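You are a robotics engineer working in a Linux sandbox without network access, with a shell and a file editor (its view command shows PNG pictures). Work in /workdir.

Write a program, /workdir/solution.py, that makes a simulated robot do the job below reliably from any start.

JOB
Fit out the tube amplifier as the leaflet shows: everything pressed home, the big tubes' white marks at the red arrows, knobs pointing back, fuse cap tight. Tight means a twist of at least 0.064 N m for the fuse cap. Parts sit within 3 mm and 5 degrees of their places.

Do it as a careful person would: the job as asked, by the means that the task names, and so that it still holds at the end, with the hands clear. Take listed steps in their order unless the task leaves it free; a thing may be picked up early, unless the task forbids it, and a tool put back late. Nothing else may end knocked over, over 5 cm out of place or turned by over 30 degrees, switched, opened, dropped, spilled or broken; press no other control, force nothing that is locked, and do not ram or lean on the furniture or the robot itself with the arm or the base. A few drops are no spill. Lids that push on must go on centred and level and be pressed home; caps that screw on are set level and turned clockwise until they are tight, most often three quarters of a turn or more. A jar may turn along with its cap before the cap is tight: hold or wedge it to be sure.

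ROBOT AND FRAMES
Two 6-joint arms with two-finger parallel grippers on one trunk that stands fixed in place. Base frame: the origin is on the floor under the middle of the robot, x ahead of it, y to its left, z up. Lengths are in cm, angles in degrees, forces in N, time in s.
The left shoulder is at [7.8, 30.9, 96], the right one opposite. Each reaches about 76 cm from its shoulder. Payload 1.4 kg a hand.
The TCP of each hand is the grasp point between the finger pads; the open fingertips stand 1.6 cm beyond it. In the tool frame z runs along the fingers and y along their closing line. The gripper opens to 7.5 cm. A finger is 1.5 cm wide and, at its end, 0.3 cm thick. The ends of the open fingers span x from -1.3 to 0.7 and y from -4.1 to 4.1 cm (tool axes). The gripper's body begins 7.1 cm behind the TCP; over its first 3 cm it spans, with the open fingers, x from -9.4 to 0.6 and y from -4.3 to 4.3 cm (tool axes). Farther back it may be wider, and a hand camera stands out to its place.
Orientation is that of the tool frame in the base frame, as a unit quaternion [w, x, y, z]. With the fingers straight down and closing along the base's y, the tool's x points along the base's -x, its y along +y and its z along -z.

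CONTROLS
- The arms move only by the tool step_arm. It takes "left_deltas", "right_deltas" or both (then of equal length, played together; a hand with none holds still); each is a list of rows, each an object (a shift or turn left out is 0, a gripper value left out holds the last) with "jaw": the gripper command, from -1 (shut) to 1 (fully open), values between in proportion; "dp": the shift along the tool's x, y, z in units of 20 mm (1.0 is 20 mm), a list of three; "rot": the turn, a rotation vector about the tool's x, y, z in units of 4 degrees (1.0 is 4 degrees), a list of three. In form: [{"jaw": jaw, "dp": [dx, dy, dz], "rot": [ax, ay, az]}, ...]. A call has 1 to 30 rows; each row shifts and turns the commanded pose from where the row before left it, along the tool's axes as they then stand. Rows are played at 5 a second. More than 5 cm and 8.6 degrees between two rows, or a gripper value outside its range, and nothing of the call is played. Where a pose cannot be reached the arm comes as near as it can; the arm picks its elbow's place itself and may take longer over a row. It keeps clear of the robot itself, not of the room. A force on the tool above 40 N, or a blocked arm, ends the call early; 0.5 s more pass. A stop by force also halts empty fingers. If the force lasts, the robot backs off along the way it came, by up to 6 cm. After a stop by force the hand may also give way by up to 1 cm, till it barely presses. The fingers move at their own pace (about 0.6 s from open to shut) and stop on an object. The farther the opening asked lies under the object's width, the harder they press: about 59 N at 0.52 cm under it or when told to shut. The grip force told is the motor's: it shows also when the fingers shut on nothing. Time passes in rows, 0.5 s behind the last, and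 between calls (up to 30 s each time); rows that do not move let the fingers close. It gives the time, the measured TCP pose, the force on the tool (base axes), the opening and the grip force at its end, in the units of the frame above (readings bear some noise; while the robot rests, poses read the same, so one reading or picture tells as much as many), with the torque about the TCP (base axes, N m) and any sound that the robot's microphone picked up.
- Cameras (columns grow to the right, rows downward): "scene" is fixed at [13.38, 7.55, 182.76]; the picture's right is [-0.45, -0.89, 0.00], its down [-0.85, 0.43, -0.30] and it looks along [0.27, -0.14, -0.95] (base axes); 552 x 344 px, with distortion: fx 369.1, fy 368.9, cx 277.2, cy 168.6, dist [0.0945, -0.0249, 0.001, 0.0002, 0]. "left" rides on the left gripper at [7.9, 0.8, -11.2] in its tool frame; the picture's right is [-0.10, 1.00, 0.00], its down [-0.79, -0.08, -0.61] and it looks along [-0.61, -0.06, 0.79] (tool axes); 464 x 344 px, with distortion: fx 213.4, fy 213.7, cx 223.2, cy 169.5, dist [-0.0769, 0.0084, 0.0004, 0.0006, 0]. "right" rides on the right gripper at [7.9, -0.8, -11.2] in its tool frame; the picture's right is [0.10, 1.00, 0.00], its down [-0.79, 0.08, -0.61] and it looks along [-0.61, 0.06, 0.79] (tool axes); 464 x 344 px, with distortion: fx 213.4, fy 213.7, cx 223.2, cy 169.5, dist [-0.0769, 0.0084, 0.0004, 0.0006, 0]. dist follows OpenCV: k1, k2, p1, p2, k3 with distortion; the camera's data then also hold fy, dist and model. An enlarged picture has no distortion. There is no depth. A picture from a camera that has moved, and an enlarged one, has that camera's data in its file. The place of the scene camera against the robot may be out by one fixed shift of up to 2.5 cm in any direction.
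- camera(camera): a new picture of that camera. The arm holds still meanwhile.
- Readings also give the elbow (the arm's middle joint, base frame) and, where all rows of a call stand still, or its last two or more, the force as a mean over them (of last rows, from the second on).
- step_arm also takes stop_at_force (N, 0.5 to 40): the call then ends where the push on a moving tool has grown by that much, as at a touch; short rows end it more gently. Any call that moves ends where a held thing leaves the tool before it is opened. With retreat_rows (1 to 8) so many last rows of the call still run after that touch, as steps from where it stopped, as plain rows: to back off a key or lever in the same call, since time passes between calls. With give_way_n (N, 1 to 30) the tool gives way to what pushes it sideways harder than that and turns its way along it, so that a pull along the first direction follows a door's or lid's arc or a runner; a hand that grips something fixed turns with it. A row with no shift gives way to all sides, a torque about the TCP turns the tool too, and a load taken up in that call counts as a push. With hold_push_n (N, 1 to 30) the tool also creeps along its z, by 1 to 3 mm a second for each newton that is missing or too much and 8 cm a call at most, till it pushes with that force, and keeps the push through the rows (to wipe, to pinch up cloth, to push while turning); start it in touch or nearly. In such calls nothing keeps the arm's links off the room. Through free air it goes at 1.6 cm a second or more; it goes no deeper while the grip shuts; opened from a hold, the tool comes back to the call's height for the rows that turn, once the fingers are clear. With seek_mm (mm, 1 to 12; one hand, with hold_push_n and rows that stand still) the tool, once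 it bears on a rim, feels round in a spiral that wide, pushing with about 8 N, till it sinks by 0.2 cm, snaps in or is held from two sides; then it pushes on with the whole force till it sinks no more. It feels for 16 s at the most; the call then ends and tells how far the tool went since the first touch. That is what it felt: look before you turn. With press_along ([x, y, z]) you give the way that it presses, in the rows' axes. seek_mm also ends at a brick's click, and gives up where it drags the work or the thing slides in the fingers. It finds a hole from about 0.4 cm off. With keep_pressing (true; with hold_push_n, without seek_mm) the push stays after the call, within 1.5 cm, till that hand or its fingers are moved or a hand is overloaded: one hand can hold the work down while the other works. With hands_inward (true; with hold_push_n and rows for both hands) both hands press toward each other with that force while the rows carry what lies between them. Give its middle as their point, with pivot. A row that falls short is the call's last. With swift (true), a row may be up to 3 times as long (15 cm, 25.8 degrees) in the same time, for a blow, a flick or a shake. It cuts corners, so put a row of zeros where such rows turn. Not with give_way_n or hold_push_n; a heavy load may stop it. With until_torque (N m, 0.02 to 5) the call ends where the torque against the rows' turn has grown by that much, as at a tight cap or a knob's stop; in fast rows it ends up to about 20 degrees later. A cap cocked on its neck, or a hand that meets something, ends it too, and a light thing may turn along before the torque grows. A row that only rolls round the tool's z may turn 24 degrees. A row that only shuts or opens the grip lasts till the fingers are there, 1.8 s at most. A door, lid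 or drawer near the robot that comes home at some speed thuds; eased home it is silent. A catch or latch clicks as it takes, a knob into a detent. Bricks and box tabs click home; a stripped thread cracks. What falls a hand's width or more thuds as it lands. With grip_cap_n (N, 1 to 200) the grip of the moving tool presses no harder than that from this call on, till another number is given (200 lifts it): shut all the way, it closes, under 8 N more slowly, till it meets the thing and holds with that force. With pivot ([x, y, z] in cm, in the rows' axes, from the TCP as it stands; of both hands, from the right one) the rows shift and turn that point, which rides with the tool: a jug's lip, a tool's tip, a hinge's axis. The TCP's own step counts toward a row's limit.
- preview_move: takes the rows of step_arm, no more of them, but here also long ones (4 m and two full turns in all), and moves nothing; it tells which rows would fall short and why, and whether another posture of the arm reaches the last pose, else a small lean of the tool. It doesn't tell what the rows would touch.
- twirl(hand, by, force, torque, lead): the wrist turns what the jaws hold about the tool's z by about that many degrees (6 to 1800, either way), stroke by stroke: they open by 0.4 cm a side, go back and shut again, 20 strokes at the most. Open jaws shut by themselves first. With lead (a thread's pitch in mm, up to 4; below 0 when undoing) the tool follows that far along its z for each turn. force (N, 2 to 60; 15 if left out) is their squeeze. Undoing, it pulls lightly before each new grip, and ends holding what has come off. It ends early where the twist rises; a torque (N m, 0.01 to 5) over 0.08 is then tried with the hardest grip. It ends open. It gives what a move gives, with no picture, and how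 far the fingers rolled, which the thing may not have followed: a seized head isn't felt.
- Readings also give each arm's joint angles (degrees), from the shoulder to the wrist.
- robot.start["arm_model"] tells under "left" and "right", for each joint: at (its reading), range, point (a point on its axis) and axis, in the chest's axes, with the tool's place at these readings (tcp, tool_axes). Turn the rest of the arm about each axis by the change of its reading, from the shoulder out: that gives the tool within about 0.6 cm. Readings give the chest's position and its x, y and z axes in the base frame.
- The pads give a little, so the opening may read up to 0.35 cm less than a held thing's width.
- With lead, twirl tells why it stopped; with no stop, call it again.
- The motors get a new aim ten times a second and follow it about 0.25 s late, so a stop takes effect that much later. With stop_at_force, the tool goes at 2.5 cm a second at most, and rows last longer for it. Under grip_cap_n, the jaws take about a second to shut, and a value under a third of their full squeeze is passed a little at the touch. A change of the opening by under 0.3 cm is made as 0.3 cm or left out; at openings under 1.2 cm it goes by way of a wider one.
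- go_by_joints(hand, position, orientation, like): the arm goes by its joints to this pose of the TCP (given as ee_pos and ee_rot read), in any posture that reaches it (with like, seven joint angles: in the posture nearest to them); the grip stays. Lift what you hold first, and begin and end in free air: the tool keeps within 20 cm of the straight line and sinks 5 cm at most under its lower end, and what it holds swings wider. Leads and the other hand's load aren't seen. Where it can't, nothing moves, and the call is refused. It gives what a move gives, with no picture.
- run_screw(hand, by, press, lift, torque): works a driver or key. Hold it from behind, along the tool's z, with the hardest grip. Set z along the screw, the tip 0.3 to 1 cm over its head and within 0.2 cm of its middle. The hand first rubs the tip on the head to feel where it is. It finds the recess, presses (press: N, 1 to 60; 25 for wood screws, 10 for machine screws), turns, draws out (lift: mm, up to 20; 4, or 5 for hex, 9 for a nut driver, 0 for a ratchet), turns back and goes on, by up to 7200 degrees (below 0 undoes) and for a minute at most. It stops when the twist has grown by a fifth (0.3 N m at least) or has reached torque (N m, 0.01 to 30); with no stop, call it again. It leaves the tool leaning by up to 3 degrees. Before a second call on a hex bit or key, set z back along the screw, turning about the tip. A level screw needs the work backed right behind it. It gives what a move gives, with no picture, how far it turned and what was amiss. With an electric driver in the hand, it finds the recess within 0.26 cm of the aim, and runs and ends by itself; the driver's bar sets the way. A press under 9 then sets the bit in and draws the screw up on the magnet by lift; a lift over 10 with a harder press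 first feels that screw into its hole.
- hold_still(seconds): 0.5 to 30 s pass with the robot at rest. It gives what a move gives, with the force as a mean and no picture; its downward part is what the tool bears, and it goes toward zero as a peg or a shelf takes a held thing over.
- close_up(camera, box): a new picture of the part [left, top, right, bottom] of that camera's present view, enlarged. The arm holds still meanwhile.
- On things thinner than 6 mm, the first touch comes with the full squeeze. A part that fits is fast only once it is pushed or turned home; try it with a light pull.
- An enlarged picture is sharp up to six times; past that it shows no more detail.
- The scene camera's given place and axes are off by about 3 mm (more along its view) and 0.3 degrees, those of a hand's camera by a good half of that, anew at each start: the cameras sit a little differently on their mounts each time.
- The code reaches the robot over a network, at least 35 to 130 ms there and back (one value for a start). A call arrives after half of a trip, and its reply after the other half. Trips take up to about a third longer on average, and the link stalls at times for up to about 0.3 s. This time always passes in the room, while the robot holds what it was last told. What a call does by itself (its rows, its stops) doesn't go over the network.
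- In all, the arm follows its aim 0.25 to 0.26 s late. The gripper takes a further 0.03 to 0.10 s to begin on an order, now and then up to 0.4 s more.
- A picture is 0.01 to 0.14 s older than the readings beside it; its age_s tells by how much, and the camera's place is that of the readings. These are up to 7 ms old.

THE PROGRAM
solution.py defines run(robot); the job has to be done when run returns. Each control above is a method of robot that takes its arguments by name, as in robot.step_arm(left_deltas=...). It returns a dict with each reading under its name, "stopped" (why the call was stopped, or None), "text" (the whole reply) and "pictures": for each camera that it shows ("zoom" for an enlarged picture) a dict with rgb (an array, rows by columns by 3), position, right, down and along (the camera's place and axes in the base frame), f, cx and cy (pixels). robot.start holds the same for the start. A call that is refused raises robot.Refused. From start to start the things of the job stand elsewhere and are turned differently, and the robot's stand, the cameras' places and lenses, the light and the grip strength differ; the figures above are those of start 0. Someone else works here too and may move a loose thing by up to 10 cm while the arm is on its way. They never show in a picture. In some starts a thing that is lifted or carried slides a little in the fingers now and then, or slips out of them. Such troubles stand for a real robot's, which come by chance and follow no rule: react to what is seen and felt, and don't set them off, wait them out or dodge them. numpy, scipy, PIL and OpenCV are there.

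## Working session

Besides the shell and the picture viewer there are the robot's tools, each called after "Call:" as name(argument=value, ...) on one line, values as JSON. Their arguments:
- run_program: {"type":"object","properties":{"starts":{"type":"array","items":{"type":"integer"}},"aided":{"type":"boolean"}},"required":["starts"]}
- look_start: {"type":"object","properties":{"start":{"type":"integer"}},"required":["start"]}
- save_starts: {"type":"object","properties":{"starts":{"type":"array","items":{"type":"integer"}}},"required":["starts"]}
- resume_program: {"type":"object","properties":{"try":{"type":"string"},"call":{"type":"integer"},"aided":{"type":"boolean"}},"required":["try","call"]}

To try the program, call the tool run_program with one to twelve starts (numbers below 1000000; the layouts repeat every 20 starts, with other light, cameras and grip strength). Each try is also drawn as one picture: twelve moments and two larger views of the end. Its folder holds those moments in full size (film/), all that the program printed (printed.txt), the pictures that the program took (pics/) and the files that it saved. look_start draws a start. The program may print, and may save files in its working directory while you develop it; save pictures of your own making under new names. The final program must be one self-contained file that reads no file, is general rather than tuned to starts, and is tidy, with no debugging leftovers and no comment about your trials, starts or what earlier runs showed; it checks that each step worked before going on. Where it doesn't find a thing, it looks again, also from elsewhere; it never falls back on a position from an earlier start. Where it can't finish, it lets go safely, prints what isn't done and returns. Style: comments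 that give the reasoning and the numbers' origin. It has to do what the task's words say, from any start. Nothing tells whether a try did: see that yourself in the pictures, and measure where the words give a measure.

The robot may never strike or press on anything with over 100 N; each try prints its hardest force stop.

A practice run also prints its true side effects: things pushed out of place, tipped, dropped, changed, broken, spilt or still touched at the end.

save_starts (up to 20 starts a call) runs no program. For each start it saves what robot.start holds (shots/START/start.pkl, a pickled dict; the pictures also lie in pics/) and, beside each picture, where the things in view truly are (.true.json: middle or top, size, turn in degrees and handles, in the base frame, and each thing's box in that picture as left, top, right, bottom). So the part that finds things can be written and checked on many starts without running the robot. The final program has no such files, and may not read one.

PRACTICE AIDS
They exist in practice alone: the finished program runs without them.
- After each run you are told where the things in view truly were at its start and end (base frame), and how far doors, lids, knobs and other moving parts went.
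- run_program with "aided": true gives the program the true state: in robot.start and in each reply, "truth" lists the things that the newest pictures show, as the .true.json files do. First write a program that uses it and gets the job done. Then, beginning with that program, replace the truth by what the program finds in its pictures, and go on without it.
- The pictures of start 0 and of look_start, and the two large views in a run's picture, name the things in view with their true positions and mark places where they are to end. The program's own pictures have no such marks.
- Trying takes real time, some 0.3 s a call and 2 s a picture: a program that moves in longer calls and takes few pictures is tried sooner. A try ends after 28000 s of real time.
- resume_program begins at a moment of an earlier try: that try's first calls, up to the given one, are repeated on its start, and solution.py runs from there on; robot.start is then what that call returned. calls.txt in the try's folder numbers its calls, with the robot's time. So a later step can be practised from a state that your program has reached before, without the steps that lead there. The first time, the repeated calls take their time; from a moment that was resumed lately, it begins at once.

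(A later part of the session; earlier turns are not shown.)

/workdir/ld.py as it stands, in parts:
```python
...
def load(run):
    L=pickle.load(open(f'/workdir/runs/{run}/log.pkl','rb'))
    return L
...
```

```bash
cd /workdir && sed -n 1,340p src/g_job.py
```

```text
# ------------------------------------------------------------------ knowing where the parts are

def spreads(across, up, lean, twist):
    """A pose's covariance from its spreads: cm sideways and upward, degrees of lean and of turn."""
    return np.diag(np.r_[across, across, up, np.radians([lean, lean, twist])] ** 2)


STANDING = spreads(0.3, 0.15, 1.0, 8)       # how widely a standing part is looked for


class Part:
    """One part, with its pose in the kit's frame and that pose's covariance."""

    def __init__(self, kind, T):
        self.kind, self.pose = kind, T
        self.covariance = spreads(0.3, 0.06, 0.5, 6)
        self.marked = False         # whether the pose's x is known to point to the mark
        self.place = None           # the socket, holder or shaft that it has been put on
        self.fast = False           # whether it has snapped home there, or is screwed tight

    def post(self):
        x, y, z = self.pose[:3, 3]
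        return x, y, self.kind.radius, z, z + self.kind.length

    def yaw(self):
        return yaw_of(self.pose)


def hull(kind, T, low=0.0, high=None, margin=0.0):
    """Points round a part's outside, from one height to another."""
    high = kind.length if high is None else high
    angle = np.arange(8) * np.pi / 4
    ring = (kind.radius + margin) * np.stack([np.cos(angle), np.sin(angle), 0 * angle], 1)
    return apply(T, np.vstack([ring + z * UP for z in np.linspace(low - margin, high + margin, int(high - low) + 2)]))


@dataclass
class Sighting:
    pose: np.ndarray
    covariance: np.ndarray
    marked: bool            # whether the mark was read
    share: float            # how many of the part's edges were found where this pose has them


def measure(kind, guess, shots, view, search, marks):
    """Looks for a part round a guess, as widely as the covariance search says, and for its mark if asked to.

    Gives a Sighting, or None if it isn't there.
    """
    zero, model = np.zeros(6), part_model(kind, guess, view)
    near = fit_edges(shots, model, zero, zero, np.linalg.inv(search), (10, 5, 3))
    far = locate_edges(shots, model, zero, search, 45)
    fit = far if far.share > near.share + 0.05 else near
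    if fit.share < 0.55 or fit.hits < 18:
        return None
    found, sight, share = moved(guess, fit.x), unit(guess[:3, 3] - view.eye), fit.share
    degrees = find_mark(kind, found, shots[-1], view) if marks and kind.mark is not None else None
    if degrees is not None:
        found = found @ pose(turn_z(degrees))
        fit = fit_edges(shots, part_model(kind, found, view, True), zero, zero, np.linalg.inv(search), (6, 3))
        found = moved(found, fit.x)
    # The parts are not quite round, which misleads the distance that their size gives by a millimetre.
    covariance = np.linalg.inv(fit.information) + spreads(0.025, 0.025, 0.6, 0.6)
    covariance[:3, :3] += 0.12 ** 2 * np.outer(sight, sight)
    return Sighting(found, covariance, degrees is not None, share)


def slid_pose(kind, guess, tool, shot, view):
    """The pose that best fits a held part, which may have sunk by 2.5 cm between the pads and swung about them.

    A part's rims look alike, so one search would settle on the wrong one: each starts from another height.
    """
    x, y, z = tool[:3, :3].T
    search = spreads(0.06, 0.06, 1, 1)
    search[:3, :3] += 0.3 ** 2 * (np.outer(x, x) + np.outer(z, z))
    swing = np.radians(7) * np.r_[np.cross(y, (guess - tool)[:3, 3]), y]
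    search += np.outer(swing, swing)
    starts = [lifted(guess, -drop) for drop in np.arange(0, 2.6, 0.6)]
    fits = [(locate_edges([shot], part_model(kind, T, view), np.zeros(6), search, 45), T) for T in starts]
    fit, T = max(fits, key=lambda entry: entry[0].share)
    return moved(T, fit.x)


def blend(T, covariance, found, noise):
    """A pose and its covariance after a measurement, and how many spreads that lay from what was expected."""
    step, precision = gap(found, T), np.linalg.inv(covariance + noise)
    gain = covariance @ precision
    return moved(T, gain @ step), covariance - gain @ covariance, np.sqrt(step @ precision @ step)


class Hold:
    """A part in a hand, with its pose in the tool frame."""

    def __init__(self, arm, part, tilt, end):
        self.arm, self.part, self.origin = arm, part, part.pose
        self.tilt, self.end = tilt, end         # the hand's tilt, and the yaw that the part is to end with
        self.slid = False
        self.inside = self.expected = inverse(arm.tool()) @ part.pose
        # Closing shifts the part along the closing line and stands it parallel to the pads.
        self.covariance = np.diag(np.r_[0.05, 0.25, 0.05, np.radians([1.5, 1.0, 1.5])] ** 2)

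    def pose(self):
        return self.arm.tool() @ self.inside

    def foot(self):
        return self.pose()[:3, 3]

    def tool(self, xy, z, lean=(0, 0, 0)):
        """The tool's pose that stands the part with its foot here, upright or leaning by a rotation vector."""
        return pose(turn(lean) @ turn_z(self.end), (*xy, z)) @ inverse(self.inside)

    def update(self, found, noise):
        """Views from the same hand share their errors, so only the newest is blended with what the grasp told."""
        tool = self.arm.tool()
        inward = np.kron(np.eye(2), tool[:3, :3].T)
        found, noise = inverse(tool) @ found, inward @ noise @ inward.T
        self.inside, _, surprise = blend(self.expected, self.covariance, found, noise)
        if surprise > 4.5:
            self.expected, self.covariance, _ = blend(self.expected, 100 * self.covariance, found, noise)
            self.inside, self.slid = self.expected, True


# ------------------------------------------------------------------ the job

@dataclass
class Fitting:
    """How one kind is held and put in; heights were found by touch, in the kit's frame."""
    grip: float             # the TCP's height over the foot
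    back: float             # how far the TCP stays short of the axis, where only the fingertips reach the part
    width: float            # what the gripper reads on it
    rim: float              # the foot's height where it meets its place
    home: float             # and where it is home
    yaw: float = None       # where its mark has to point
    short: float = 0.0      # how far over home it is let go, where the fingertips can't follow it all the way


FITTINGS = {OUTPUT: Fitting(4.56, 0.0, 3.0, 1.45, 0.1, 180.0), RECTIFIER: Fitting(4.56, 0.0, 3.0, 1.45, 0.1, 180.0),
            DRIVER: Fitting(3.56, 0.0, 1.94, 0.9, 0.2), SHIELD: Fitting(4.26, 0.0, 2.44, 5.3, 0.0),
            FUSE: Fitting(3.61, 0.4, 0.48, 2.22, 0.0, short=0.45), CAP: Fitting(2.35, 0.3, 1.96, 2.2, 1.45),
            KNOB: Fitting(2.45, 0.4, 2.0, 1.3, 0.27, 0.0)}
# The leaflet's steps. Within each, the places farthest from the working hand come first.
STEPS = ([(OUTPUT, xy) for xy in OUTPUT_SOCKETS] + [(RECTIFIER, RECTIFIER_SOCKET)] + [(DRIVER, xy) for xy in DRIVER_SOCKETS]
         + [(SHIELD, xy) for xy in DRIVER_SOCKETS] + [(FUSE, FUSE_HOLDER), (CAP, FUSE_HOLDER)] + [(KNOB, xy) for xy in SHAFTS])
# Where the left hand looks over its end of the mat from: place, yaw, tilt. The right hand mirrors these.
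LOOKOUTS = [((-13, 20, 15), 0, 10), ((-13, 27, 11), 0, 5), ((-10, 16, 11), 50, 5), ((-9, 33, 11), -55, 5)]
HEADROOM = 2.6      # under a carried part until it has been looked at: 0.6 for the arm's error, the rest for a slide
MIDDLE, CORNERS = [116, 40, 348, 212], [[0, 0, 232, 172], [232, 0, 464, 172]]       # twofold enlargements clear of the gripper


def grasp(part, yaw, tilt):
    fitting = FITTINGS[part.kind]
    return pose(hand_rotation(yaw, tilt), part.pose[:3, 3] + fitting.grip * UP - fitting.back * turn_z(yaw)[:, 0])


def hover_height(kind):
    """How far over the grasp the fingertips are clear of the part's top."""
    return max(4.0, kind.length - FITTINGS[kind].grip + 2.4)


class Job:
    def __init__(self, robot):
        self.robot, self.parts, self.hold, self.faults = robot, [], None, []
        self.kit = self.find_kit()
        self.arms = [Arm(robot, side, self.kit) for side in ("left", "right")]
        self.working = None

    def find_kit(self):
        picture = self.robot.start["pictures"]["scene"]
        for _ in range(3):
            kit, share = find_kit(Shot(picture))
            if share > 0.4:
                return kit
            picture = self.robot.camera(camera="scene")["pictures"]["scene"]
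        raise Trouble("the amplifier isn't to be seen")

    def posts(self, but=None):
        held = self.hold and self.hold.part
        return [part.post() for part in self.parts if part is not but and part is not held]

    def loose(self, kind):
        return [part for part in self.parts if part.kind is kind and part.place is None]

    def missing(self):
        kinds = [kind for kind, _ in STEPS]
        return [kind for kind in FITTINGS if sum(part.kind is kind for part in self.parts) < kinds.count(kind)]

    # -- getting about

    def go(self, arm, tool, opening=None):
        if self.working not in (None, arm):
            self.park(self.working)
        self.working = arm
        way = route(arm, tool, self.posts(), hull(self.hold.part.kind, self.hold.inside) if self.hold else ())
        if way is None:
            raise Trouble("there is no free way")
        arm.travel(way, opening=opening)

    def park(self, arm):
        """Takes a hand back in front of its shoulder, well over the table."""
        side = 1 if arm.side == "left" else -1
        self.go(arm, inverse(self.kit) @ pose(hand_rotation(0, 0), (27, 42 * side, 99)))
        self.working = None

    # -- looking

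    def look(self, arm):
        """Checks the arm's calibration against the kit; gives the pictures, or None if the kit wasn't made out."""
        shots = [arm.picture(), arm.picture(MIDDLE)]
        posts = self.posts()
        if self.hold:
            x, y, z = self.hold.foot()
            posts.append((x, y, self.hold.part.kind.radius, z, z + self.hold.part.kind.length))
        return shots if arm.locate(shots, posts) else None

    def close_ups(self, arm, kind, T):
        """The whole part, and for a long one its lower end too, where the mark and the sharpest edges are."""
        heights = (kind.length, 3.6) if kind.length > 7 else (kind.length,)
        return [arm.close_up(hull(kind, T, 0, height, 0.35)) for height in heights]

    def inspect(self, arm, part):
        """Measures a standing part anew; False if it isn't where it was."""
        view = View(arm.camera(), self.posts(part), arm.covered)
        # Glare bends a knob's bar by up to 5 degrees in views flatter than 37 degrees.
        marks = part.kind is not KNOB or unit(part.pose[:3, 3] - view.eye)[2] < -0.6
        seen = measure(part.kind, part.pose, self.close_ups(arm, part.kind, part.pose), view, STANDING, marks)
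        if seen is None:
            return False
        if seen.marked and not part.marked:
            part.pose, part.marked = part.pose @ pose(turn_z(yaw_of(seen.pose) - part.yaw())), True
        T, covariance, surprise = blend(part.pose, part.covariance + spreads(0.03, 0.02, 0.1, 0.1), seen.pose, seen.covariance)
        if surprise > 4.5:      # it has been nudged or turned
            T, covariance, _ = blend(part.pose, spreads(1.0, 0.08, 0.7, 40 if seen.marked else 1), seen.pose, seen.covariance)
        part.pose, part.covariance = T, covariance
        return True

    def bar(self, arm, knob):
        """Where a knob's bar points as seen from between the fingers, or NaN; good only to compare like views."""
        view = View(arm.camera(), self.posts(knob), arm.covered)
        seen = measure(KNOB, knob.pose, self.close_ups(arm, KNOB, knob.pose), view, STANDING, True)
        return yaw_of(seen.pose) if seen and seen.marked else np.nan

    def recheck(self, arm, shots, parts):
        """Measures those of the parts that are in good view, and forgets any that is gone."""
        for part in parts:
            view = View(arm.camera(), self.posts(part), arm.covered)
            in_picture = shots[0].holds(shots[0].pixels(apply(view.inward, hull(part.kind, part.pose)))).all()
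            near = np.linalg.norm(part.pose[:3, 3] - view.eye) < 38
            if in_picture and near and in_sight(part.kind, part.pose, view) > 0.65 and not self.inspect(arm, part):
                self.parts.remove(part)

    def search(self, arm, shots):
        """Finds parts that aren't known yet, in the view from where the arm stands."""
        view = View(arm.camera(), self.posts(), arm.covered)
        mat, ranked = mat_colour(shots[0], view), []
        precision = np.linalg.inv(spreads(0.15, 0.1, 0.7, 4))
        for shot in shots[1:] + [arm.picture(box) for box in CORNERS]:
            for score, kind, T in candidates(shot, view, self.missing()):
                # Tubes and fuse can hardly stand anywhere but in their stands.
                score += 0.0 if kind.stand is None else 0.25 if within(T[:2, 3], STANDS[kind.stand], -0.5) else -0.25
                score -= 0.1 * off_colour(kind, T, shot, view, mat)
                if score > 0.35 and in_sight(kind, T, view) > 0.55:
                    fit = fit_edges([shot], part_model(kind, T, view), np.zeros(6), np.zeros(6), precision, (5, 3))
                    if fit.hits >= 18:
                        ranked.append((score + fit.share, Part(kind, pose(None, T[:3, 3] + fit.x[:3] * [1, 1, 0]))))
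        # True parts reach 1.4 to 1.9; look-alikes stay under 1.3 unless they lie on a true part.
        for merit, part in sorted(ranked, key=lambda entry: -entry[0]):
            apart = all(np.linalg.norm((part.pose - other.pose)[:2, 3]) > part.kind.radius + other.kind.radius for other in self.parts)
            if (merit > 1.38 and part.kind in self.missing() and apart
                    and in_sight(part.kind, part.pose, View(view.camera, self.posts(), arm.covered)) > 0.5 and self.inspect(arm, part)):
                self.parts.append(part)

    def survey_from(self, arm, lookout):
        (x, y, z), yaw, tilt = lookout
        side = 1 if arm.side == "left" else -1
        self.go(arm, pose(hand_rotation(yaw * side, tilt), (x, y * side, z)), FULL_OPENING)
        shots = self.look(arm)
        if shots is None:
            return
        self.recheck(arm, shots, [part for part in self.parts if part.place is None])
        if self.missing():
            self.search(arm, shots)

    def survey(self):
        """Looks over both ends of the mat, from more sides while a part is missing."""
        arms = self.arms[::-1] if self.working in (None, self.arms[1]) else self.arms
        for lookouts in (LOOKOUTS[:2], LOOKOUTS[2:]):
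            for arm in arms:
                for lookout in lookouts:
                    self.survey_from(arm, lookout)
                if not self.missing():
                    return
            arms = arms[::-1]

    def watch(self):
        """Checks the arm's calibration and how the part lies in the fingers."""
        hold, arm, kind = self.hold, self.hold.arm, self.hold.part.kind
        shots = self.look(arm) or [arm.picture(MIDDLE)]
        view, guesses = View(arm.camera(), self.posts()), [hold.pose()]
        other = slid_pose(kind, hold.pose(), arm.tool(), shots[-1], view)
        if np.linalg.norm(np.cross((other - hold.pose())[:3, 3], unit(hold.foot() - view.eye))) > 0.25:
            guesses.append(other)
        best = None
        for guess in guesses:
            seen = measure(kind, guess, self.close_ups(arm, kind, guess), view, spreads(0.3, 0.3, 3, 6), kind is not KNOB)
            if seen and (best is None or seen.share > best.share + 0.04):
                best = seen
        if best:
            hold.update(best.pose, best.covariance)

    # -- planning

    def stance(self, arm, tool, up, opening, posts):
        """How good a pose is for the hand to come down to from up cm above: room round it and ease of the joints."""
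        x, y = (self.kit @ tool)[:2, 3] - arm.chain.points[0, :2]
        facing = (self.kit @ tool)[:2, 2]
        if facing @ unit(np.array([x, y])) < -0.3 * np.linalg.norm(facing):
            return -np.inf
        room = clearance(apply(tool, hand_points(opening)), posts)
        if room < 0.35:
            return -np.inf
        degrees = ease(arm, tool)
        degrees = min(degrees, ease(arm, lifted(tool, up))) if degrees > 14 else degrees
        return min(room, 1.3) + min(degrees, 50) / 100 if degrees > 14 else -np.inf

    def plans(self, arm, part, place):
        """(merit, yaw, tilt, the part's yaw at its place) for the ways to take a part there with this arm."""
        kind, fitting = part.kind, FITTINGS[part.kind]
        posts, up = self.posts(part), hover_height(kind)
        inside = [post for post in posts if np.hypot(post[0] - place[0], post[1] - place[1]) > 0.5]
        for tilt in (25, 30, 35, 40, 45, 50):
            for yaw in range(-180, 180, 10):
                tool = grasp(part, yaw, tilt)
                taking = self.stance(arm, tool, up, fitting.width + 1.3, posts)
                if taking == -np.inf:
                    continue
                sight = in_sight(kind, part.pose, View(lifted(tool, up) @ arm.calibration.camera_mount(), posts))
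                for end in part.yaw() + np.array([0, -20, 20, -45, 45, -90, 90]) if fitting.yaw is None else [fitting.yaw]:
                    seated = pose(turn_z(end - part.yaw()), (*place, fitting.home + fitting.short))
```

```bash
cd /workdir && sed -n 341,700p src/g_job.py; cat devlog.py x1.py
```

```text
                    there = seated @ pose(None, -part.pose[:3, 3]) @ tool
                    putting = self.stance(arm, there, fitting.rim + HEADROOM - fitting.home, fitting.width + 0.7, inside)
                    if putting > -np.inf:
                        cost = abs(tilt - 35) / 100 + abs(wrap(end - part.yaw())) / 60 * (fitting.yaw is None)
                        yield min(taking, putting) + 0.2 * max(taking, putting) + min(sight, 0.75) - cost, yaw, tilt, end
                        if end == part.yaw():
                            break

    def nearest_arms(self, part):
        return sorted(self.arms, key=lambda arm: np.linalg.norm((self.kit @ part.pose)[:3, 3] - arm.chain.points[0]))

    def choose(self, parts, place):
        """The arm, part and way of holding that suit a place best, or None."""
        for rank in (0, 1):
            options = []
            for part in parts:
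                if part.marked or part.kind.mark is None:
                    arm = self.nearest_arms(part)[rank]
                    options += [(merit, arm, part, *way) for merit, *way in self.plans(arm, part, place)]
            if options:
                return max(options, key=lambda option: option[0])[1:]
        return None

    def sweep(self, arm, part, tilts, most):
        """(first yaw, last yaw, tilt) of the widest clockwise turn, up to most degrees, that the hand can give a part."""
        posts = [post for post in self.posts(part) if np.hypot(*(post[:2] - part.pose[:2, 3])) > 0.5]
        spans = []
        for tilt in tilts:
            merits = []
            for yaw in range(-180, 180, 10):
                merit = self.stance(arm, grasp(part, yaw, tilt), hover_height(part.kind), FITTINGS[part.kind].width + 1.4, posts)
                merits = (merits + [merit])[-most // 10 - 1:] if merit > 0.7 else []
                if len(merits) > 1:
                    spans.append((len(merits) + min(merits) / 2, yaw, yaw - 10 * (len(merits) - 1), tilt))
        if not spans:
            raise Trouble(f"there is no room to turn the {part.kind.name}")
        return max(spans)[1:]

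    # -- handling

    def take(self, arm, part, yaw, tilt, end):
        """Closes the fingers on a standing part, after a last look at it and its neighbours."""
        fitting, known = FITTINGS[part.kind], len(self.parts)
        self.go(arm, lifted(grasp(part, yaw, tilt), hover_height(part.kind)), fitting.width + 1.3)
        shots = self.look(arm)
        if not self.inspect(arm, part) and part.place is None:
            self.parts.remove(part)
        elif shots:
            self.recheck(arm, shots, [other for other in self.parts if other is not part and other.place is None
                                      and np.linalg.norm((other.pose - part.pose)[:2, 3]) < 9])
        if len(self.parts) < known or clearance(apply(grasp(part, yaw, tilt), hand_points(arm.opening)), self.posts(part)) < 0.1:
            raise Trouble("a part isn't where it was")
        arm.glide(grasp(part, yaw, tilt))
        arm.settle(grasp(part, yaw, tilt), rows=8)
        self.look(arm)
        self.inspect(arm, part)
        for _ in range(3):
            if np.linalg.norm(gap(grasp(part, yaw, tilt), arm.tool())[:3]) < 0.15:
                break
            arm.settle(grasp(part, yaw, tilt), rows=10)
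        # A knob rolls if one finger meets it first. Over the light chassis reflections hide its bar, so this is the
        # last chance to see that; a tube's mark stays in sight.
        bar = self.bar(arm, part) if part.kind is KNOB and part.place is None else np.nan
        arm.grip(0)
        rolled = np.isfinite(bar) and abs(wrap(self.bar(arm, part) - bar)) > 2.2
        if rolled or abs(arm.opening - fitting.width) > 0.3:
            part.covariance = spreads(0.3, 0.06, 0.5, 6)
            arm.grip(fitting.width + 1.3)
            arm.rise(hover_height(part.kind))
            raise Trouble(f"the fingers didn't close squarely on the {part.kind.name}")
        arm.holding, arm.sounds = arm.opening, ""
        self.hold = Hold(arm, part, tilt, end)

    def enter(self, place, rim):
        """Sets the held part into a hole: lands it, and where it stays on the rim, tries where the hole is likeliest."""
        hold, arm, place = self.hold, self.hold.arm, np.array(place)
        self.go(arm, hold.tool(place, rim + HEADROOM))
        self.watch()
        # Pictures place the part to 0.6 mm across the line of sight and 1 mm along it; the chamfers take 1.2 mm.
        grid = np.stack(np.meshgrid(*[np.linspace(-0.6, 0.6, 41)] * 2, indexing="ij"), -1)
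        sight = unit(place - arm.camera()[:2, 3])
        distance = np.hypot(grid @ sight / 0.1, grid @ [-sight[1], sight[0]] / 0.06)
        belief, bias = (1 + distance ** 2 / 4) ** -2.5, np.zeros(2)
        for _ in range(12):
            aim = grid.reshape(-1, 2)[cv2.GaussianBlur(belief, (0, 0), 2.5).argmax()] - bias
            arm.glide(hold.tool(place + aim, rim + 0.6), 0.5)
            arm.settle(hold.tool(place + aim, rim + 0.6))
            self.watch()
            arm.land(hold.tool(place + aim, rim), hold.inside[:3, 3])
            landed = hold.foot()[:2] - place
            if hold.foot()[2] > rim - 0.35:     # a light push lets the chamfer lead it in
                arm.aim(arm.commanded_angles() + arm.strain(-4 * UP, hold.inside[:3, 3]), 2)
            sunk = hold.foot()[2] < rim - 0.35
            if sunk and np.linalg.norm(hold.foot()[:2] - place) < 0.5:
                return
            arm.relax()
            if sunk or np.linalg.norm(landed - aim) > 0.6:
                raise Trouble(f"the {hold.part.kind.name} has come down beside its place")
            belief *= 1 - 0.85 * np.exp(-(np.linalg.norm(grid - landed, axis=2) / 0.12) ** 4)
            bias += 0.4 * (landed - aim - bias)
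        raise Trouble(f"the {hold.part.kind.name} won't go in")

    def hook_on(self, place, rim):
        """Sets the cap on its neck, which has no chamfer and less play than the arm's error.

        The cap goes over the fuse leaning, its far side low. It is eased away until the fuse stops it, and drawn
        back under a light shake: the low side of its bore then catches behind the neck and centres on it.
        """
        hold, arm, place = self.hold, self.hold.arm, np.array(place)
        over = FUSE.length + 0.5
        self.go(arm, hold.tool(place, over + 1.2))
        self.watch()
        away = turn_z(arm.facing())[:, 0]
        across = np.cross(UP, away)
        for aside in (0, 0, 0.08, -0.08, 0, 0.15, -0.15):
            arm.glide(hold.tool(place, over), 0.5)
            arm.settle(hold.tool(place, over), rows=8)
            self.watch()
            aim = place + (0.05 * away + aside * across)[:2]
            arm.send(arm.line(hold.tool(aim, rim - 0.1, np.radians(12) * across), 0.3))
            if hold.foot()[2] < rim + 0.5:      # else it stands on the fuse
                pushes = np.interp(range(13), [0, 3, 9], [1.5, 1.5, -3.5])
                arm.send(arm.shake([arm.q + arm.strain(push * away - 4 * UP, hold.inside[:3, 3]) for push in pushes], [0.8] * 12 + [0]))
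                arm.relax()
            if hold.foot()[2] < rim - 0.1:      # level again, and a push to be sure: the neck goes in by 4.5 mm
                arm.send(arm.line(hold.tool(place, rim - 0.45), 0.3, 2))
                arm.send(arm.shake([arm.q + arm.strain(-4 * UP, hold.inside[:3, 3])] * 7, [0.6] * 6 + [0]))
                on = hold.foot()[2] < rim - 0.27
                arm.relax()
                if on:
                    return
            arm.send(arm.line(lifted(arm.tool(), 1.0), 0.3))
            if hold.foot()[2] < rim + 0.1 and arm.force[2] < -4:        # the thread holds it already
                arm.relax()
                return
        raise Trouble("the fuse cap won't go on")

    def screw(self):
        """Turns the cap clockwise, stroke by stroke, until it is tight; it takes three turns of 1 mm each.

        The fingers are the torque limiter: they slip at 0.0053 N m for each newton of grip, so 40 N give 0.2 N m,
        three times what is asked. A cap that still runs reads 0.06 N m at most, all of it the joints' friction;
        a reading over 0.125 at the end of a stroke therefore shows the 0.064 N m. Two in a row are waited for.
        """
        hold, arm, part = self.hold, self.hold.arm, self.hold.part
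        width, turned, tight = FITTINGS[CAP].width, 0, 0
        part.pose, part.covariance = pose(None, (*part.place, FITTINGS[CAP].home + 0.3)), spreads(0.3, 0.3, 2, 4)
        first, last, tilt = self.sweep(arm, part, [hold.tilt], 120)
        arm.grip(width + 1.4)
        self.hold = None

        def swing(to):
            start = arm.facing()
            arm.move(arm.follow(lambda t: grasp(part, start + (to - start) * t, tilt), int(abs(to - start) / 5.3) + 3))

        while tight < 2 and turned < 1800:
            swing(first)
            self.look(arm)
            arm.settle(grasp(part, first, tilt), rows=6)
            arm.grip(0, 40 if turned < 1400 else None)
            if abs(arm.opening - width) > 0.3:
                break
            part.pose = pose(None, (*part.place, max(FITTINGS[CAP].home, part.pose[2, 3] - 0.1 * (first - last) / 360)))
            swing(last)
            turned, tight = turned + first - last, tight + 1 if arm.moment[2] > 0.125 else 0
            arm.grip(width + 1.4)
        part.fast = tight == 2
        arm.grip(width + 1.4)
        arm.rise(hover_height(CAP))

    def lower(self):
        """Lets the part down into its place as far as it goes without force."""
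        hold, fitting = self.hold, FITTINGS[self.hold.part.kind]
        hold.arm.send(hold.arm.line(hold.tool(hold.foot()[:2], fitting.home + fitting.short), 0.5))

    def press(self):
        """Presses until the part snaps home. The fits take up to 25 N; beyond 30 N the part slides in the fingers."""
        hold, arm = self.hold, self.hold.arm
        rest = arm.commanded_angles()
        for force in (10, 18):
            if "snap" in arm.sounds or arm.aim(rest + arm.strain(-force * UP, hold.inside[:3, 3])):
                break
        if "snap" not in arm.sounds:
            arm.bear_down((20, 26, 30, 30))
        for each in self.arms:
            each.calibration.nudged()

    def release(self):
        """Takes the load off, opens the fingers a little and lifts them off the part."""
        hold, arm, part = self.hold, self.hold.arm, self.hold.part
        arm.relax()
        part.fast = part.fast or "snap" in arm.sounds
        part.pose, part.covariance, self.hold = hold.pose(), spreads(0.3, 0.3, 2, 4), None
        if part.place:
            z = FITTINGS[part.kind].home if part.fast or part.kind is FUSE else part.pose[2, 3]
            part.pose = pose(turn_z(part.yaw()), (*part.place, z))
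        arm.grip(FITTINGS[part.kind].width + 0.8)
        arm.rise(hover_height(part.kind))

    def set_down(self):
        """Stands the held part where it was taken from."""
        hold, arm, stand = self.hold, self.hold.arm, STANDS.get(self.hold.part.kind.stand)
        *xy, z = hold.origin[:3, 3]
        if stand and within(np.array(xy), stand, 0):
            self.enter(xy, stand[5])
        else:
            self.go(arm, hold.tool(xy, z + HEADROOM))
            self.watch()
        arm.send(arm.line(hold.tool(xy, z - 0.1), 0.3))
        self.release()

    def turn_round(self, part):
        """Turns a part where it stands, when its mark can't be seen or the hand couldn't bring it to point right."""
        arm = self.nearest_arms(part)[0]
        first, last, tilt = self.sweep(arm, part, (25, 35, 45), 90)
        if part.marked and wrap(FITTINGS[part.kind].yaw - part.yaw()) > 0:
            first, last = last, first
        self.take(arm, part, first, tilt, part.yaw() + last - first)
        self.set_down()
        self.look(arm)
        self.inspect(arm, part)

    def examine(self, arm, part):
        """Measures a part on its place; from higher up and from the sides too, until it and a knob's bar are made out."""
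        others = [lifted(grasp(part, yaw, tilt), up) for yaw, tilt, up in ((arm.facing(), 40, 7), (-35, 30, 6), (35, 30, 6))]
        seen, part.marked = False, part.kind is not KNOB and part.marked
        for tool in [None] + others:
            if tool is not None:
                if self.stance(arm, tool, 0, arm.opening, self.posts()) < 1:
                    continue
                self.go(arm, tool)
            self.look(arm)
            seen |= self.inspect(arm, part)
            if seen and (part.marked or part.kind is not KNOB):
                return
        if not seen and not part.fast:
            self.parts.remove(part)
            raise Trouble(f"the {part.kind.name} isn't in its place")

    def aim_knob(self):
        """For a knob that has slid in the fingers. It locks as it snaps home, so it is let go on its shaft first,
        looked at from above and taken again, until it points right."""
        arm, part, yaw, tilt = self.hold.arm, self.hold.part, self.hold.arm.facing(), self.hold.tilt
        for _ in range(3):
            arm.glide(self.hold.tool(part.place, min(self.hold.foot()[2], FITTINGS[KNOB].home + 0.45)))
            self.release()
            self.examine(arm, part)
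            right = abs(part.yaw() - FITTINGS[KNOB].yaw) < 2.5
            self.take(arm, part, yaw, tilt, FITTINGS[KNOB].yaw)
            if right or part.fast:
                return

    def check(self, arm, part):
        """Whether a part that has been let go sits as it should; 3 mm and 5 degrees are allowed."""
        fitting = FITTINGS[part.kind]
        self.examine(arm, part)
        if not (part.fast or part.kind is FUSE) or part.pose[2, 3] > fitting.home + 0.27:
            part.fast = False
            if part.pose[2, 3] > fitting.rim - 0.2:     # it only stands on the rim, and has to be set in anew
                part.place = None
            raise Trouble(f"the {part.kind.name} isn't home")
        if fitting.yaw is not None and abs(wrap(part.yaw() - fitting.yaw)) > 4.7:
            self.faults.append(f"the {part.kind.name} at {part.place} points {abs(wrap(part.yaw() - fitting.yaw)):.0f} degrees off")

    def fit(self, kind, place):
        """One step of the leaflet, from wherever an earlier attempt at it has left off."""
        if self.hold is None:
            if self.missing():
                self.survey()
            parts = [part for part in self.parts if part.kind is kind and part.place == place] or self.loose(kind)
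            choice = self.choose(parts, place)
            if choice is None:
                if parts and kind.mark is not None and parts[0].place is None:
                    self.turn_round(parts[0])
                raise Trouble(f"no {kind.name} could be taken to its place")
            self.take(*choice)
        arm, part = self.hold.arm, self.hold.part
        if part.place is None:
            arm.rise(3.5, 0.6)
            (self.hook_on if kind is CAP else self.enter)(place, FITTINGS[kind].rim)
            part.place = place
        if kind is CAP:
            self.screw()
        else:
            if kind is KNOB and self.hold.slid:
                self.aim_knob()
            self.lower()
            if kind is not FUSE and not part.fast:      # the fuse just stands in its holder
                self.press()
            self.release()
        self.check(arm, part)

    def recover(self):
        """Takes the load off the working hand and lifts it clear. A part that has slipped out must be found again."""
        arm, hold = self.working, self.hold
        if arm is None:
            return
        arm.relax()
        if hold and not arm.holding:
            self.parts.remove(hold.part)
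            self.hold = None
        elif hold and hold.part.place:
            return self.release()
        elif not hold and arm.opening < FULL_OPENING / 2:
            arm.grip(arm.opening + 0.8)
        arm.rise(2)

    def attempt(self, action, *arguments, times=6):
        """Gives None once the action has worked, else what was last in its way."""
        for _ in range(times):
            try:
                return action(*arguments)
            except (Trouble, self.robot.Refused) as error:
                trouble = error
            with suppress(Trouble, self.robot.Refused):
                self.recover()
        return trouble

    def finish(self):
        if self.hold:
            self.hold.end = self.hold.part.yaw()
            self.set_down()
        if self.working:
            self.park(self.working)


def run(robot):
    try:
        job = Job(robot)
    except Trouble as trouble:
        print(f"Nothing is done: {trouble}.")
        return
    for index, (kind, place) in enumerate(STEPS):
        trouble = job.attempt(job.fit, kind, place)
        if trouble:
            print(f"Stopped: {trouble}. Not fitted: {', '.join(kind.name for kind, _ in STEPS[index:])}.")
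            break
    else:
        print("; ".join(["All parts are home and the fuse cap is tight"] + job.faults) + ".")
    trouble = job.attempt(job.finish, times=3)
    if trouble:
        print(f"The hands are not clear: {trouble}.")

import pickle,time,traceback
np.set_printoptions(linewidth=200,suppress=True,precision=2)
KIT0=np.array([58,0,80.36])
TR=[]; G={'depth':0}
def tr(*a): TR.append('%6.1f '%G['robot'].clock+'  '*G['depth']+' '.join(str(x) for x in a))
class Log:
    def __init__(s,robot):
        s.r=robot; s.start=robot.start; s.Refused=robot.Refused; s.log=[('start',{},s.strip(robot.start))]; s.n=0; s.last=robot.start; s.clock=0.; G['robot']=s; s.pics=0
    def strip(s,r):
        o={k:v for k,v in r.items()}; o['pictures']={k:dict(v) for k,v in r.get('pictures',{}).items()}
        for v in o['pictures'].values(): v['png']=cv2.imencode('.png',v.pop('rgb'))[1].tobytes()
        return o
    def __getattr__(s,n):
        def f(**k):
            r=getattr(s.r,n)(**k); s.n+=1; s.last=r; s.clock=r.get('clock',s.clock); s.log.append((n,k,s.strip(r))); s.pics+=n!='step_arm'
            if r.get('stopped') or r.get('heard'): tr('!!',s.n,r.get('stopped'),r.get('heard'),k.get('hold_push_n',''))
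            return r
        return f
    def note(s,**k): s.log.append(('note',pickle.loads(pickle.dumps(k)),{}))
    def save(s):
        pickle.dump(s.log,open('log.pkl','wb')); open('trace.txt','w').write('\n'.join(TR)+'\n')
def deg(g): return np.r_[g[:3],np.degrees(g[3:])]
TNAME={'output tube':'output tube','rectifier tube':'rectifier tube','driver tube':'driver tube','shield':'tube shield','fuse':'cartridge fuse','fuse cap':'fuse cap','knob':'pointer knob'}
def truth(kind,T):
    """estimate minus truth: foot xyz, yaw; true tilt"""
    L=G['robot'].last.get('truth'); c=apply(T,[0,0,kind.length/2]); best=None
    for t in L if isinstance(L,list) else []:
        d=c-(np.array(t['centre'])-KIT0)
        if t['name']==TNAME[kind.name] and (best is None or np.linalg.norm(d)<np.linalg.norm(best[0])): best=d,t
    if best is None: return ''
    d,t=best; y=wrap(np.degrees(np.arctan2(T[1,0],T[0,0]))-t['yaw']-(90 if kind is KNOB else 270))
    return 'err %s %s tilt %s'%(d,'yaw %.1f'%y if kind.mark is not None else 'tyaw %s'%t['yaw'],t['tilt'])
def ps(T): return '%s y%.1f t%.1f'%(T[:3,3],np.degrees(np.arctan2(T[1,0],T[0,0])),np.degrees(np.arccos(min(T[2,2],1))))
def hook(cls,name,after=None,before=None,nest=False):
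    f=getattr(cls,name) if cls else globals()[name]
    def g(*a,**k):
        if before: before(*a,**k)
        G['depth']+=nest
        try: r=f(*a,**k)
        except Trouble as e:
            if not hasattr(e,'seen'): e.seen=1; tr('TROUBLE',name,e)
            raise
        finally: G['depth']-=nest
        if after: after(r,*a,**k)
        return r
    setattr(cls,name,g) if cls else globals().__setitem__(name,g)
def _fe(r,*a,**k): G['fit']=r
hook(None,'fit_edges',_fe); hook(None,'locate_edges',_fe)
def _bl(r,*a): G.setdefault('surprise',[]).append(round(float(r[2]),1))
hook(None,'blend',_bl)
def _me(r,*a,**k): G['meas']=r; G['surprise']=[]; G['shares']=G.get('shares',[])[-1:]+[r and round(r.share,2)]; G['nm']=G.get('nm',0)+1
hook(None,'measure',_me)
def fs(): return 'sh %.2f/%d'%(G['fit'].share,G['fit'].hits)
def _pre(j,arm): G['pre']=arm.tool()
def _look(r,j,arm):
    G['inn']=deg(gap(arm.tool(),G['pre'])); G['robot'].note(tag='look',camera=arm.camera(),tool=arm.tool(),opening=arm.opening,side=arm.side,posts=j.posts(),clock=G['robot'].clock)
    if r is None or np.abs(G['inn'][:3]).max()>.25 or G['fit'].share<.7: tr('look',r is not None,fs(),'inn',G['inn'])
hook(Job,'look',_look,_pre)
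def _ins(r,j,arm,part,*a,**k):
    G['robot'].note(tag='inspect',camera=arm.camera(),tool=arm.tool(),opening=arm.opening,side=arm.side,kind=part.kind.name,pose=part.pose,ok=r,posts=j.posts(part),clock=G['robot'].clock)
    tr('inspect',part.kind.name,r,fs(),G['surprise'],'M' if G['meas'] and G['meas'].marked else '-',ps(part.pose),truth(part.kind,part.pose))
hook(Job,'inspect',_ins)
def _wa(r,j):
    h=j.hold; G['robot'].note(tag='watch',camera=h.arm.camera(),tool=h.arm.tool(),opening=h.arm.opening,side=h.arm.side,kind=h.part.kind.name,pose=h.pose(),posts=j.posts(),clock=G['robot'].clock)
    tr('watch',fs(),G['shares'] if G['nm']>1 else '','SLID' if h.slid else '',G['surprise'],'M' if G['meas'] and G['meas'].marked else '-',ps(h.pose()),truth(h.part.kind,h.pose()),'| raw',G['meas'] and deg(gap(G['meas'].pose,h.pose())))
hook(Job,'watch',_wa,lambda j:G.update(nm=0))
hook(Job,'fit',before=lambda j,kind,place:(G.update(job=j,place=place),tr('=====',kind.name,place,'call',G['robot'].n)))
hook(Job,'choose',lambda r,*a:tr('choose',r and (ps(r[1].pose),r[0].side,r[2:])))
hook(Job,'sweep',lambda r,*a:tr('sweep',r))
for _n in('check','hook_on','enter','screw','recover','set_down','turn_round'): hook(Job,_n)
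hook(Job,'recover',before=lambda j:tr('RECOVER'))
hook(Arm,'grip',before=lambda a,o,f=None:G.get('job') and o>3.3 and o<3.4 and tr('M',a.moment,'F',a.force,a.opening,truth(CAP,a.tool()@pose(None,(0,0,2)))))
hook(Job,'survey_from',before=lambda j,arm,l:tr('survey',arm.side,l))
hook(Job,'take',lambda r,j,arm,*a:tr('taken',arm.opening,'inside',j.hold.inside[:3,3]))
def _ft(tag):
    def f(r,arm,*a,**k):
        h=G.get('job') and G['job'].hold
        if h: tr(tag,h.foot()-[*G['place'],0],'F',arm.force)
    return f
hook(Arm,'land',_ft('land')); hook(Arm,'aim',_ft(' aim'))
hook(Job,'press',lambda r,j:tr('pressed','snap' in j.hold.arm.sounds,'slip',j.hold.arm.calibration.x[-3:]*[1,1,57]))
def _ls(arm,way,gain):
    d=arm.commanded_angles()-arm.q-way*FRICTION
    if (np.abs(d)>FRICTION+np.radians(1.2)).any(): tr('RESYNC',np.degrees(d))
hook(Job,'bar',lambda r,*a:tr('bar %.1f'%r)); hook(Arm,'recall',before=_ls); hook(Arm,'bear_down',_ft('bore'))
def dev(robot,body):
    robot=Log(robot); t=time.process_time()
    try: body(robot)
    except Exception: tr(traceback.format_exc()); print(traceback.format_exc()[-100:])
    finally: tr('END calls',robot.n,'pics',robot.pics,'cpu',round(time.process_time()-t)); robot.save()
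_run=run
def run(robot): dev(robot,_run)
```

```bash
cd /workdir && cat > t33.py <<'E'
import pickle,numpy as np,cv2
ims=[]
for d in ('32','112','114','118'):
    s=pickle.load(open(f'shots/{d}/start.pkl','rb'))
    print(d,s['left_ee_pos'],s['left_ee_rot'],s['right_ee_pos'],s['right_ee_rot'])
    ims.append(np.vstack([s['pictures'][k]['rgb'][::-1,::-1] for k in('left','right')]))
cv2.imwrite('v/a.png',np.hstack(ims)[...,::-1])
E
python3 t33.py
```

```text
32 [27.81, 44.24, 99.84] [0.001, -0.002, 1.0, 0.007] [24.72, -48.28, 100.04] [0.0, 0.003, 1.0, -0.007]
112 [27.71, 44.16, 99.94] [0.0, -0.002, 1.0, 0.006] [24.56, -48.19, 100.06] [0.002, 0.003, 1.0, -0.009]
114 [27.77, 44.21, 99.83] [0.0, -0.002, 1.0, 0.006] [24.51, -47.86, 102.21] [0.0, 0.002, 1.0, -0.007]
118 [27.69, 44.13, 99.81] [-0.002, -0.002, 1.0, 0.006] [24.82, -48.23, 99.94] [0.0, 0.002, 1.0, -0.004]
```

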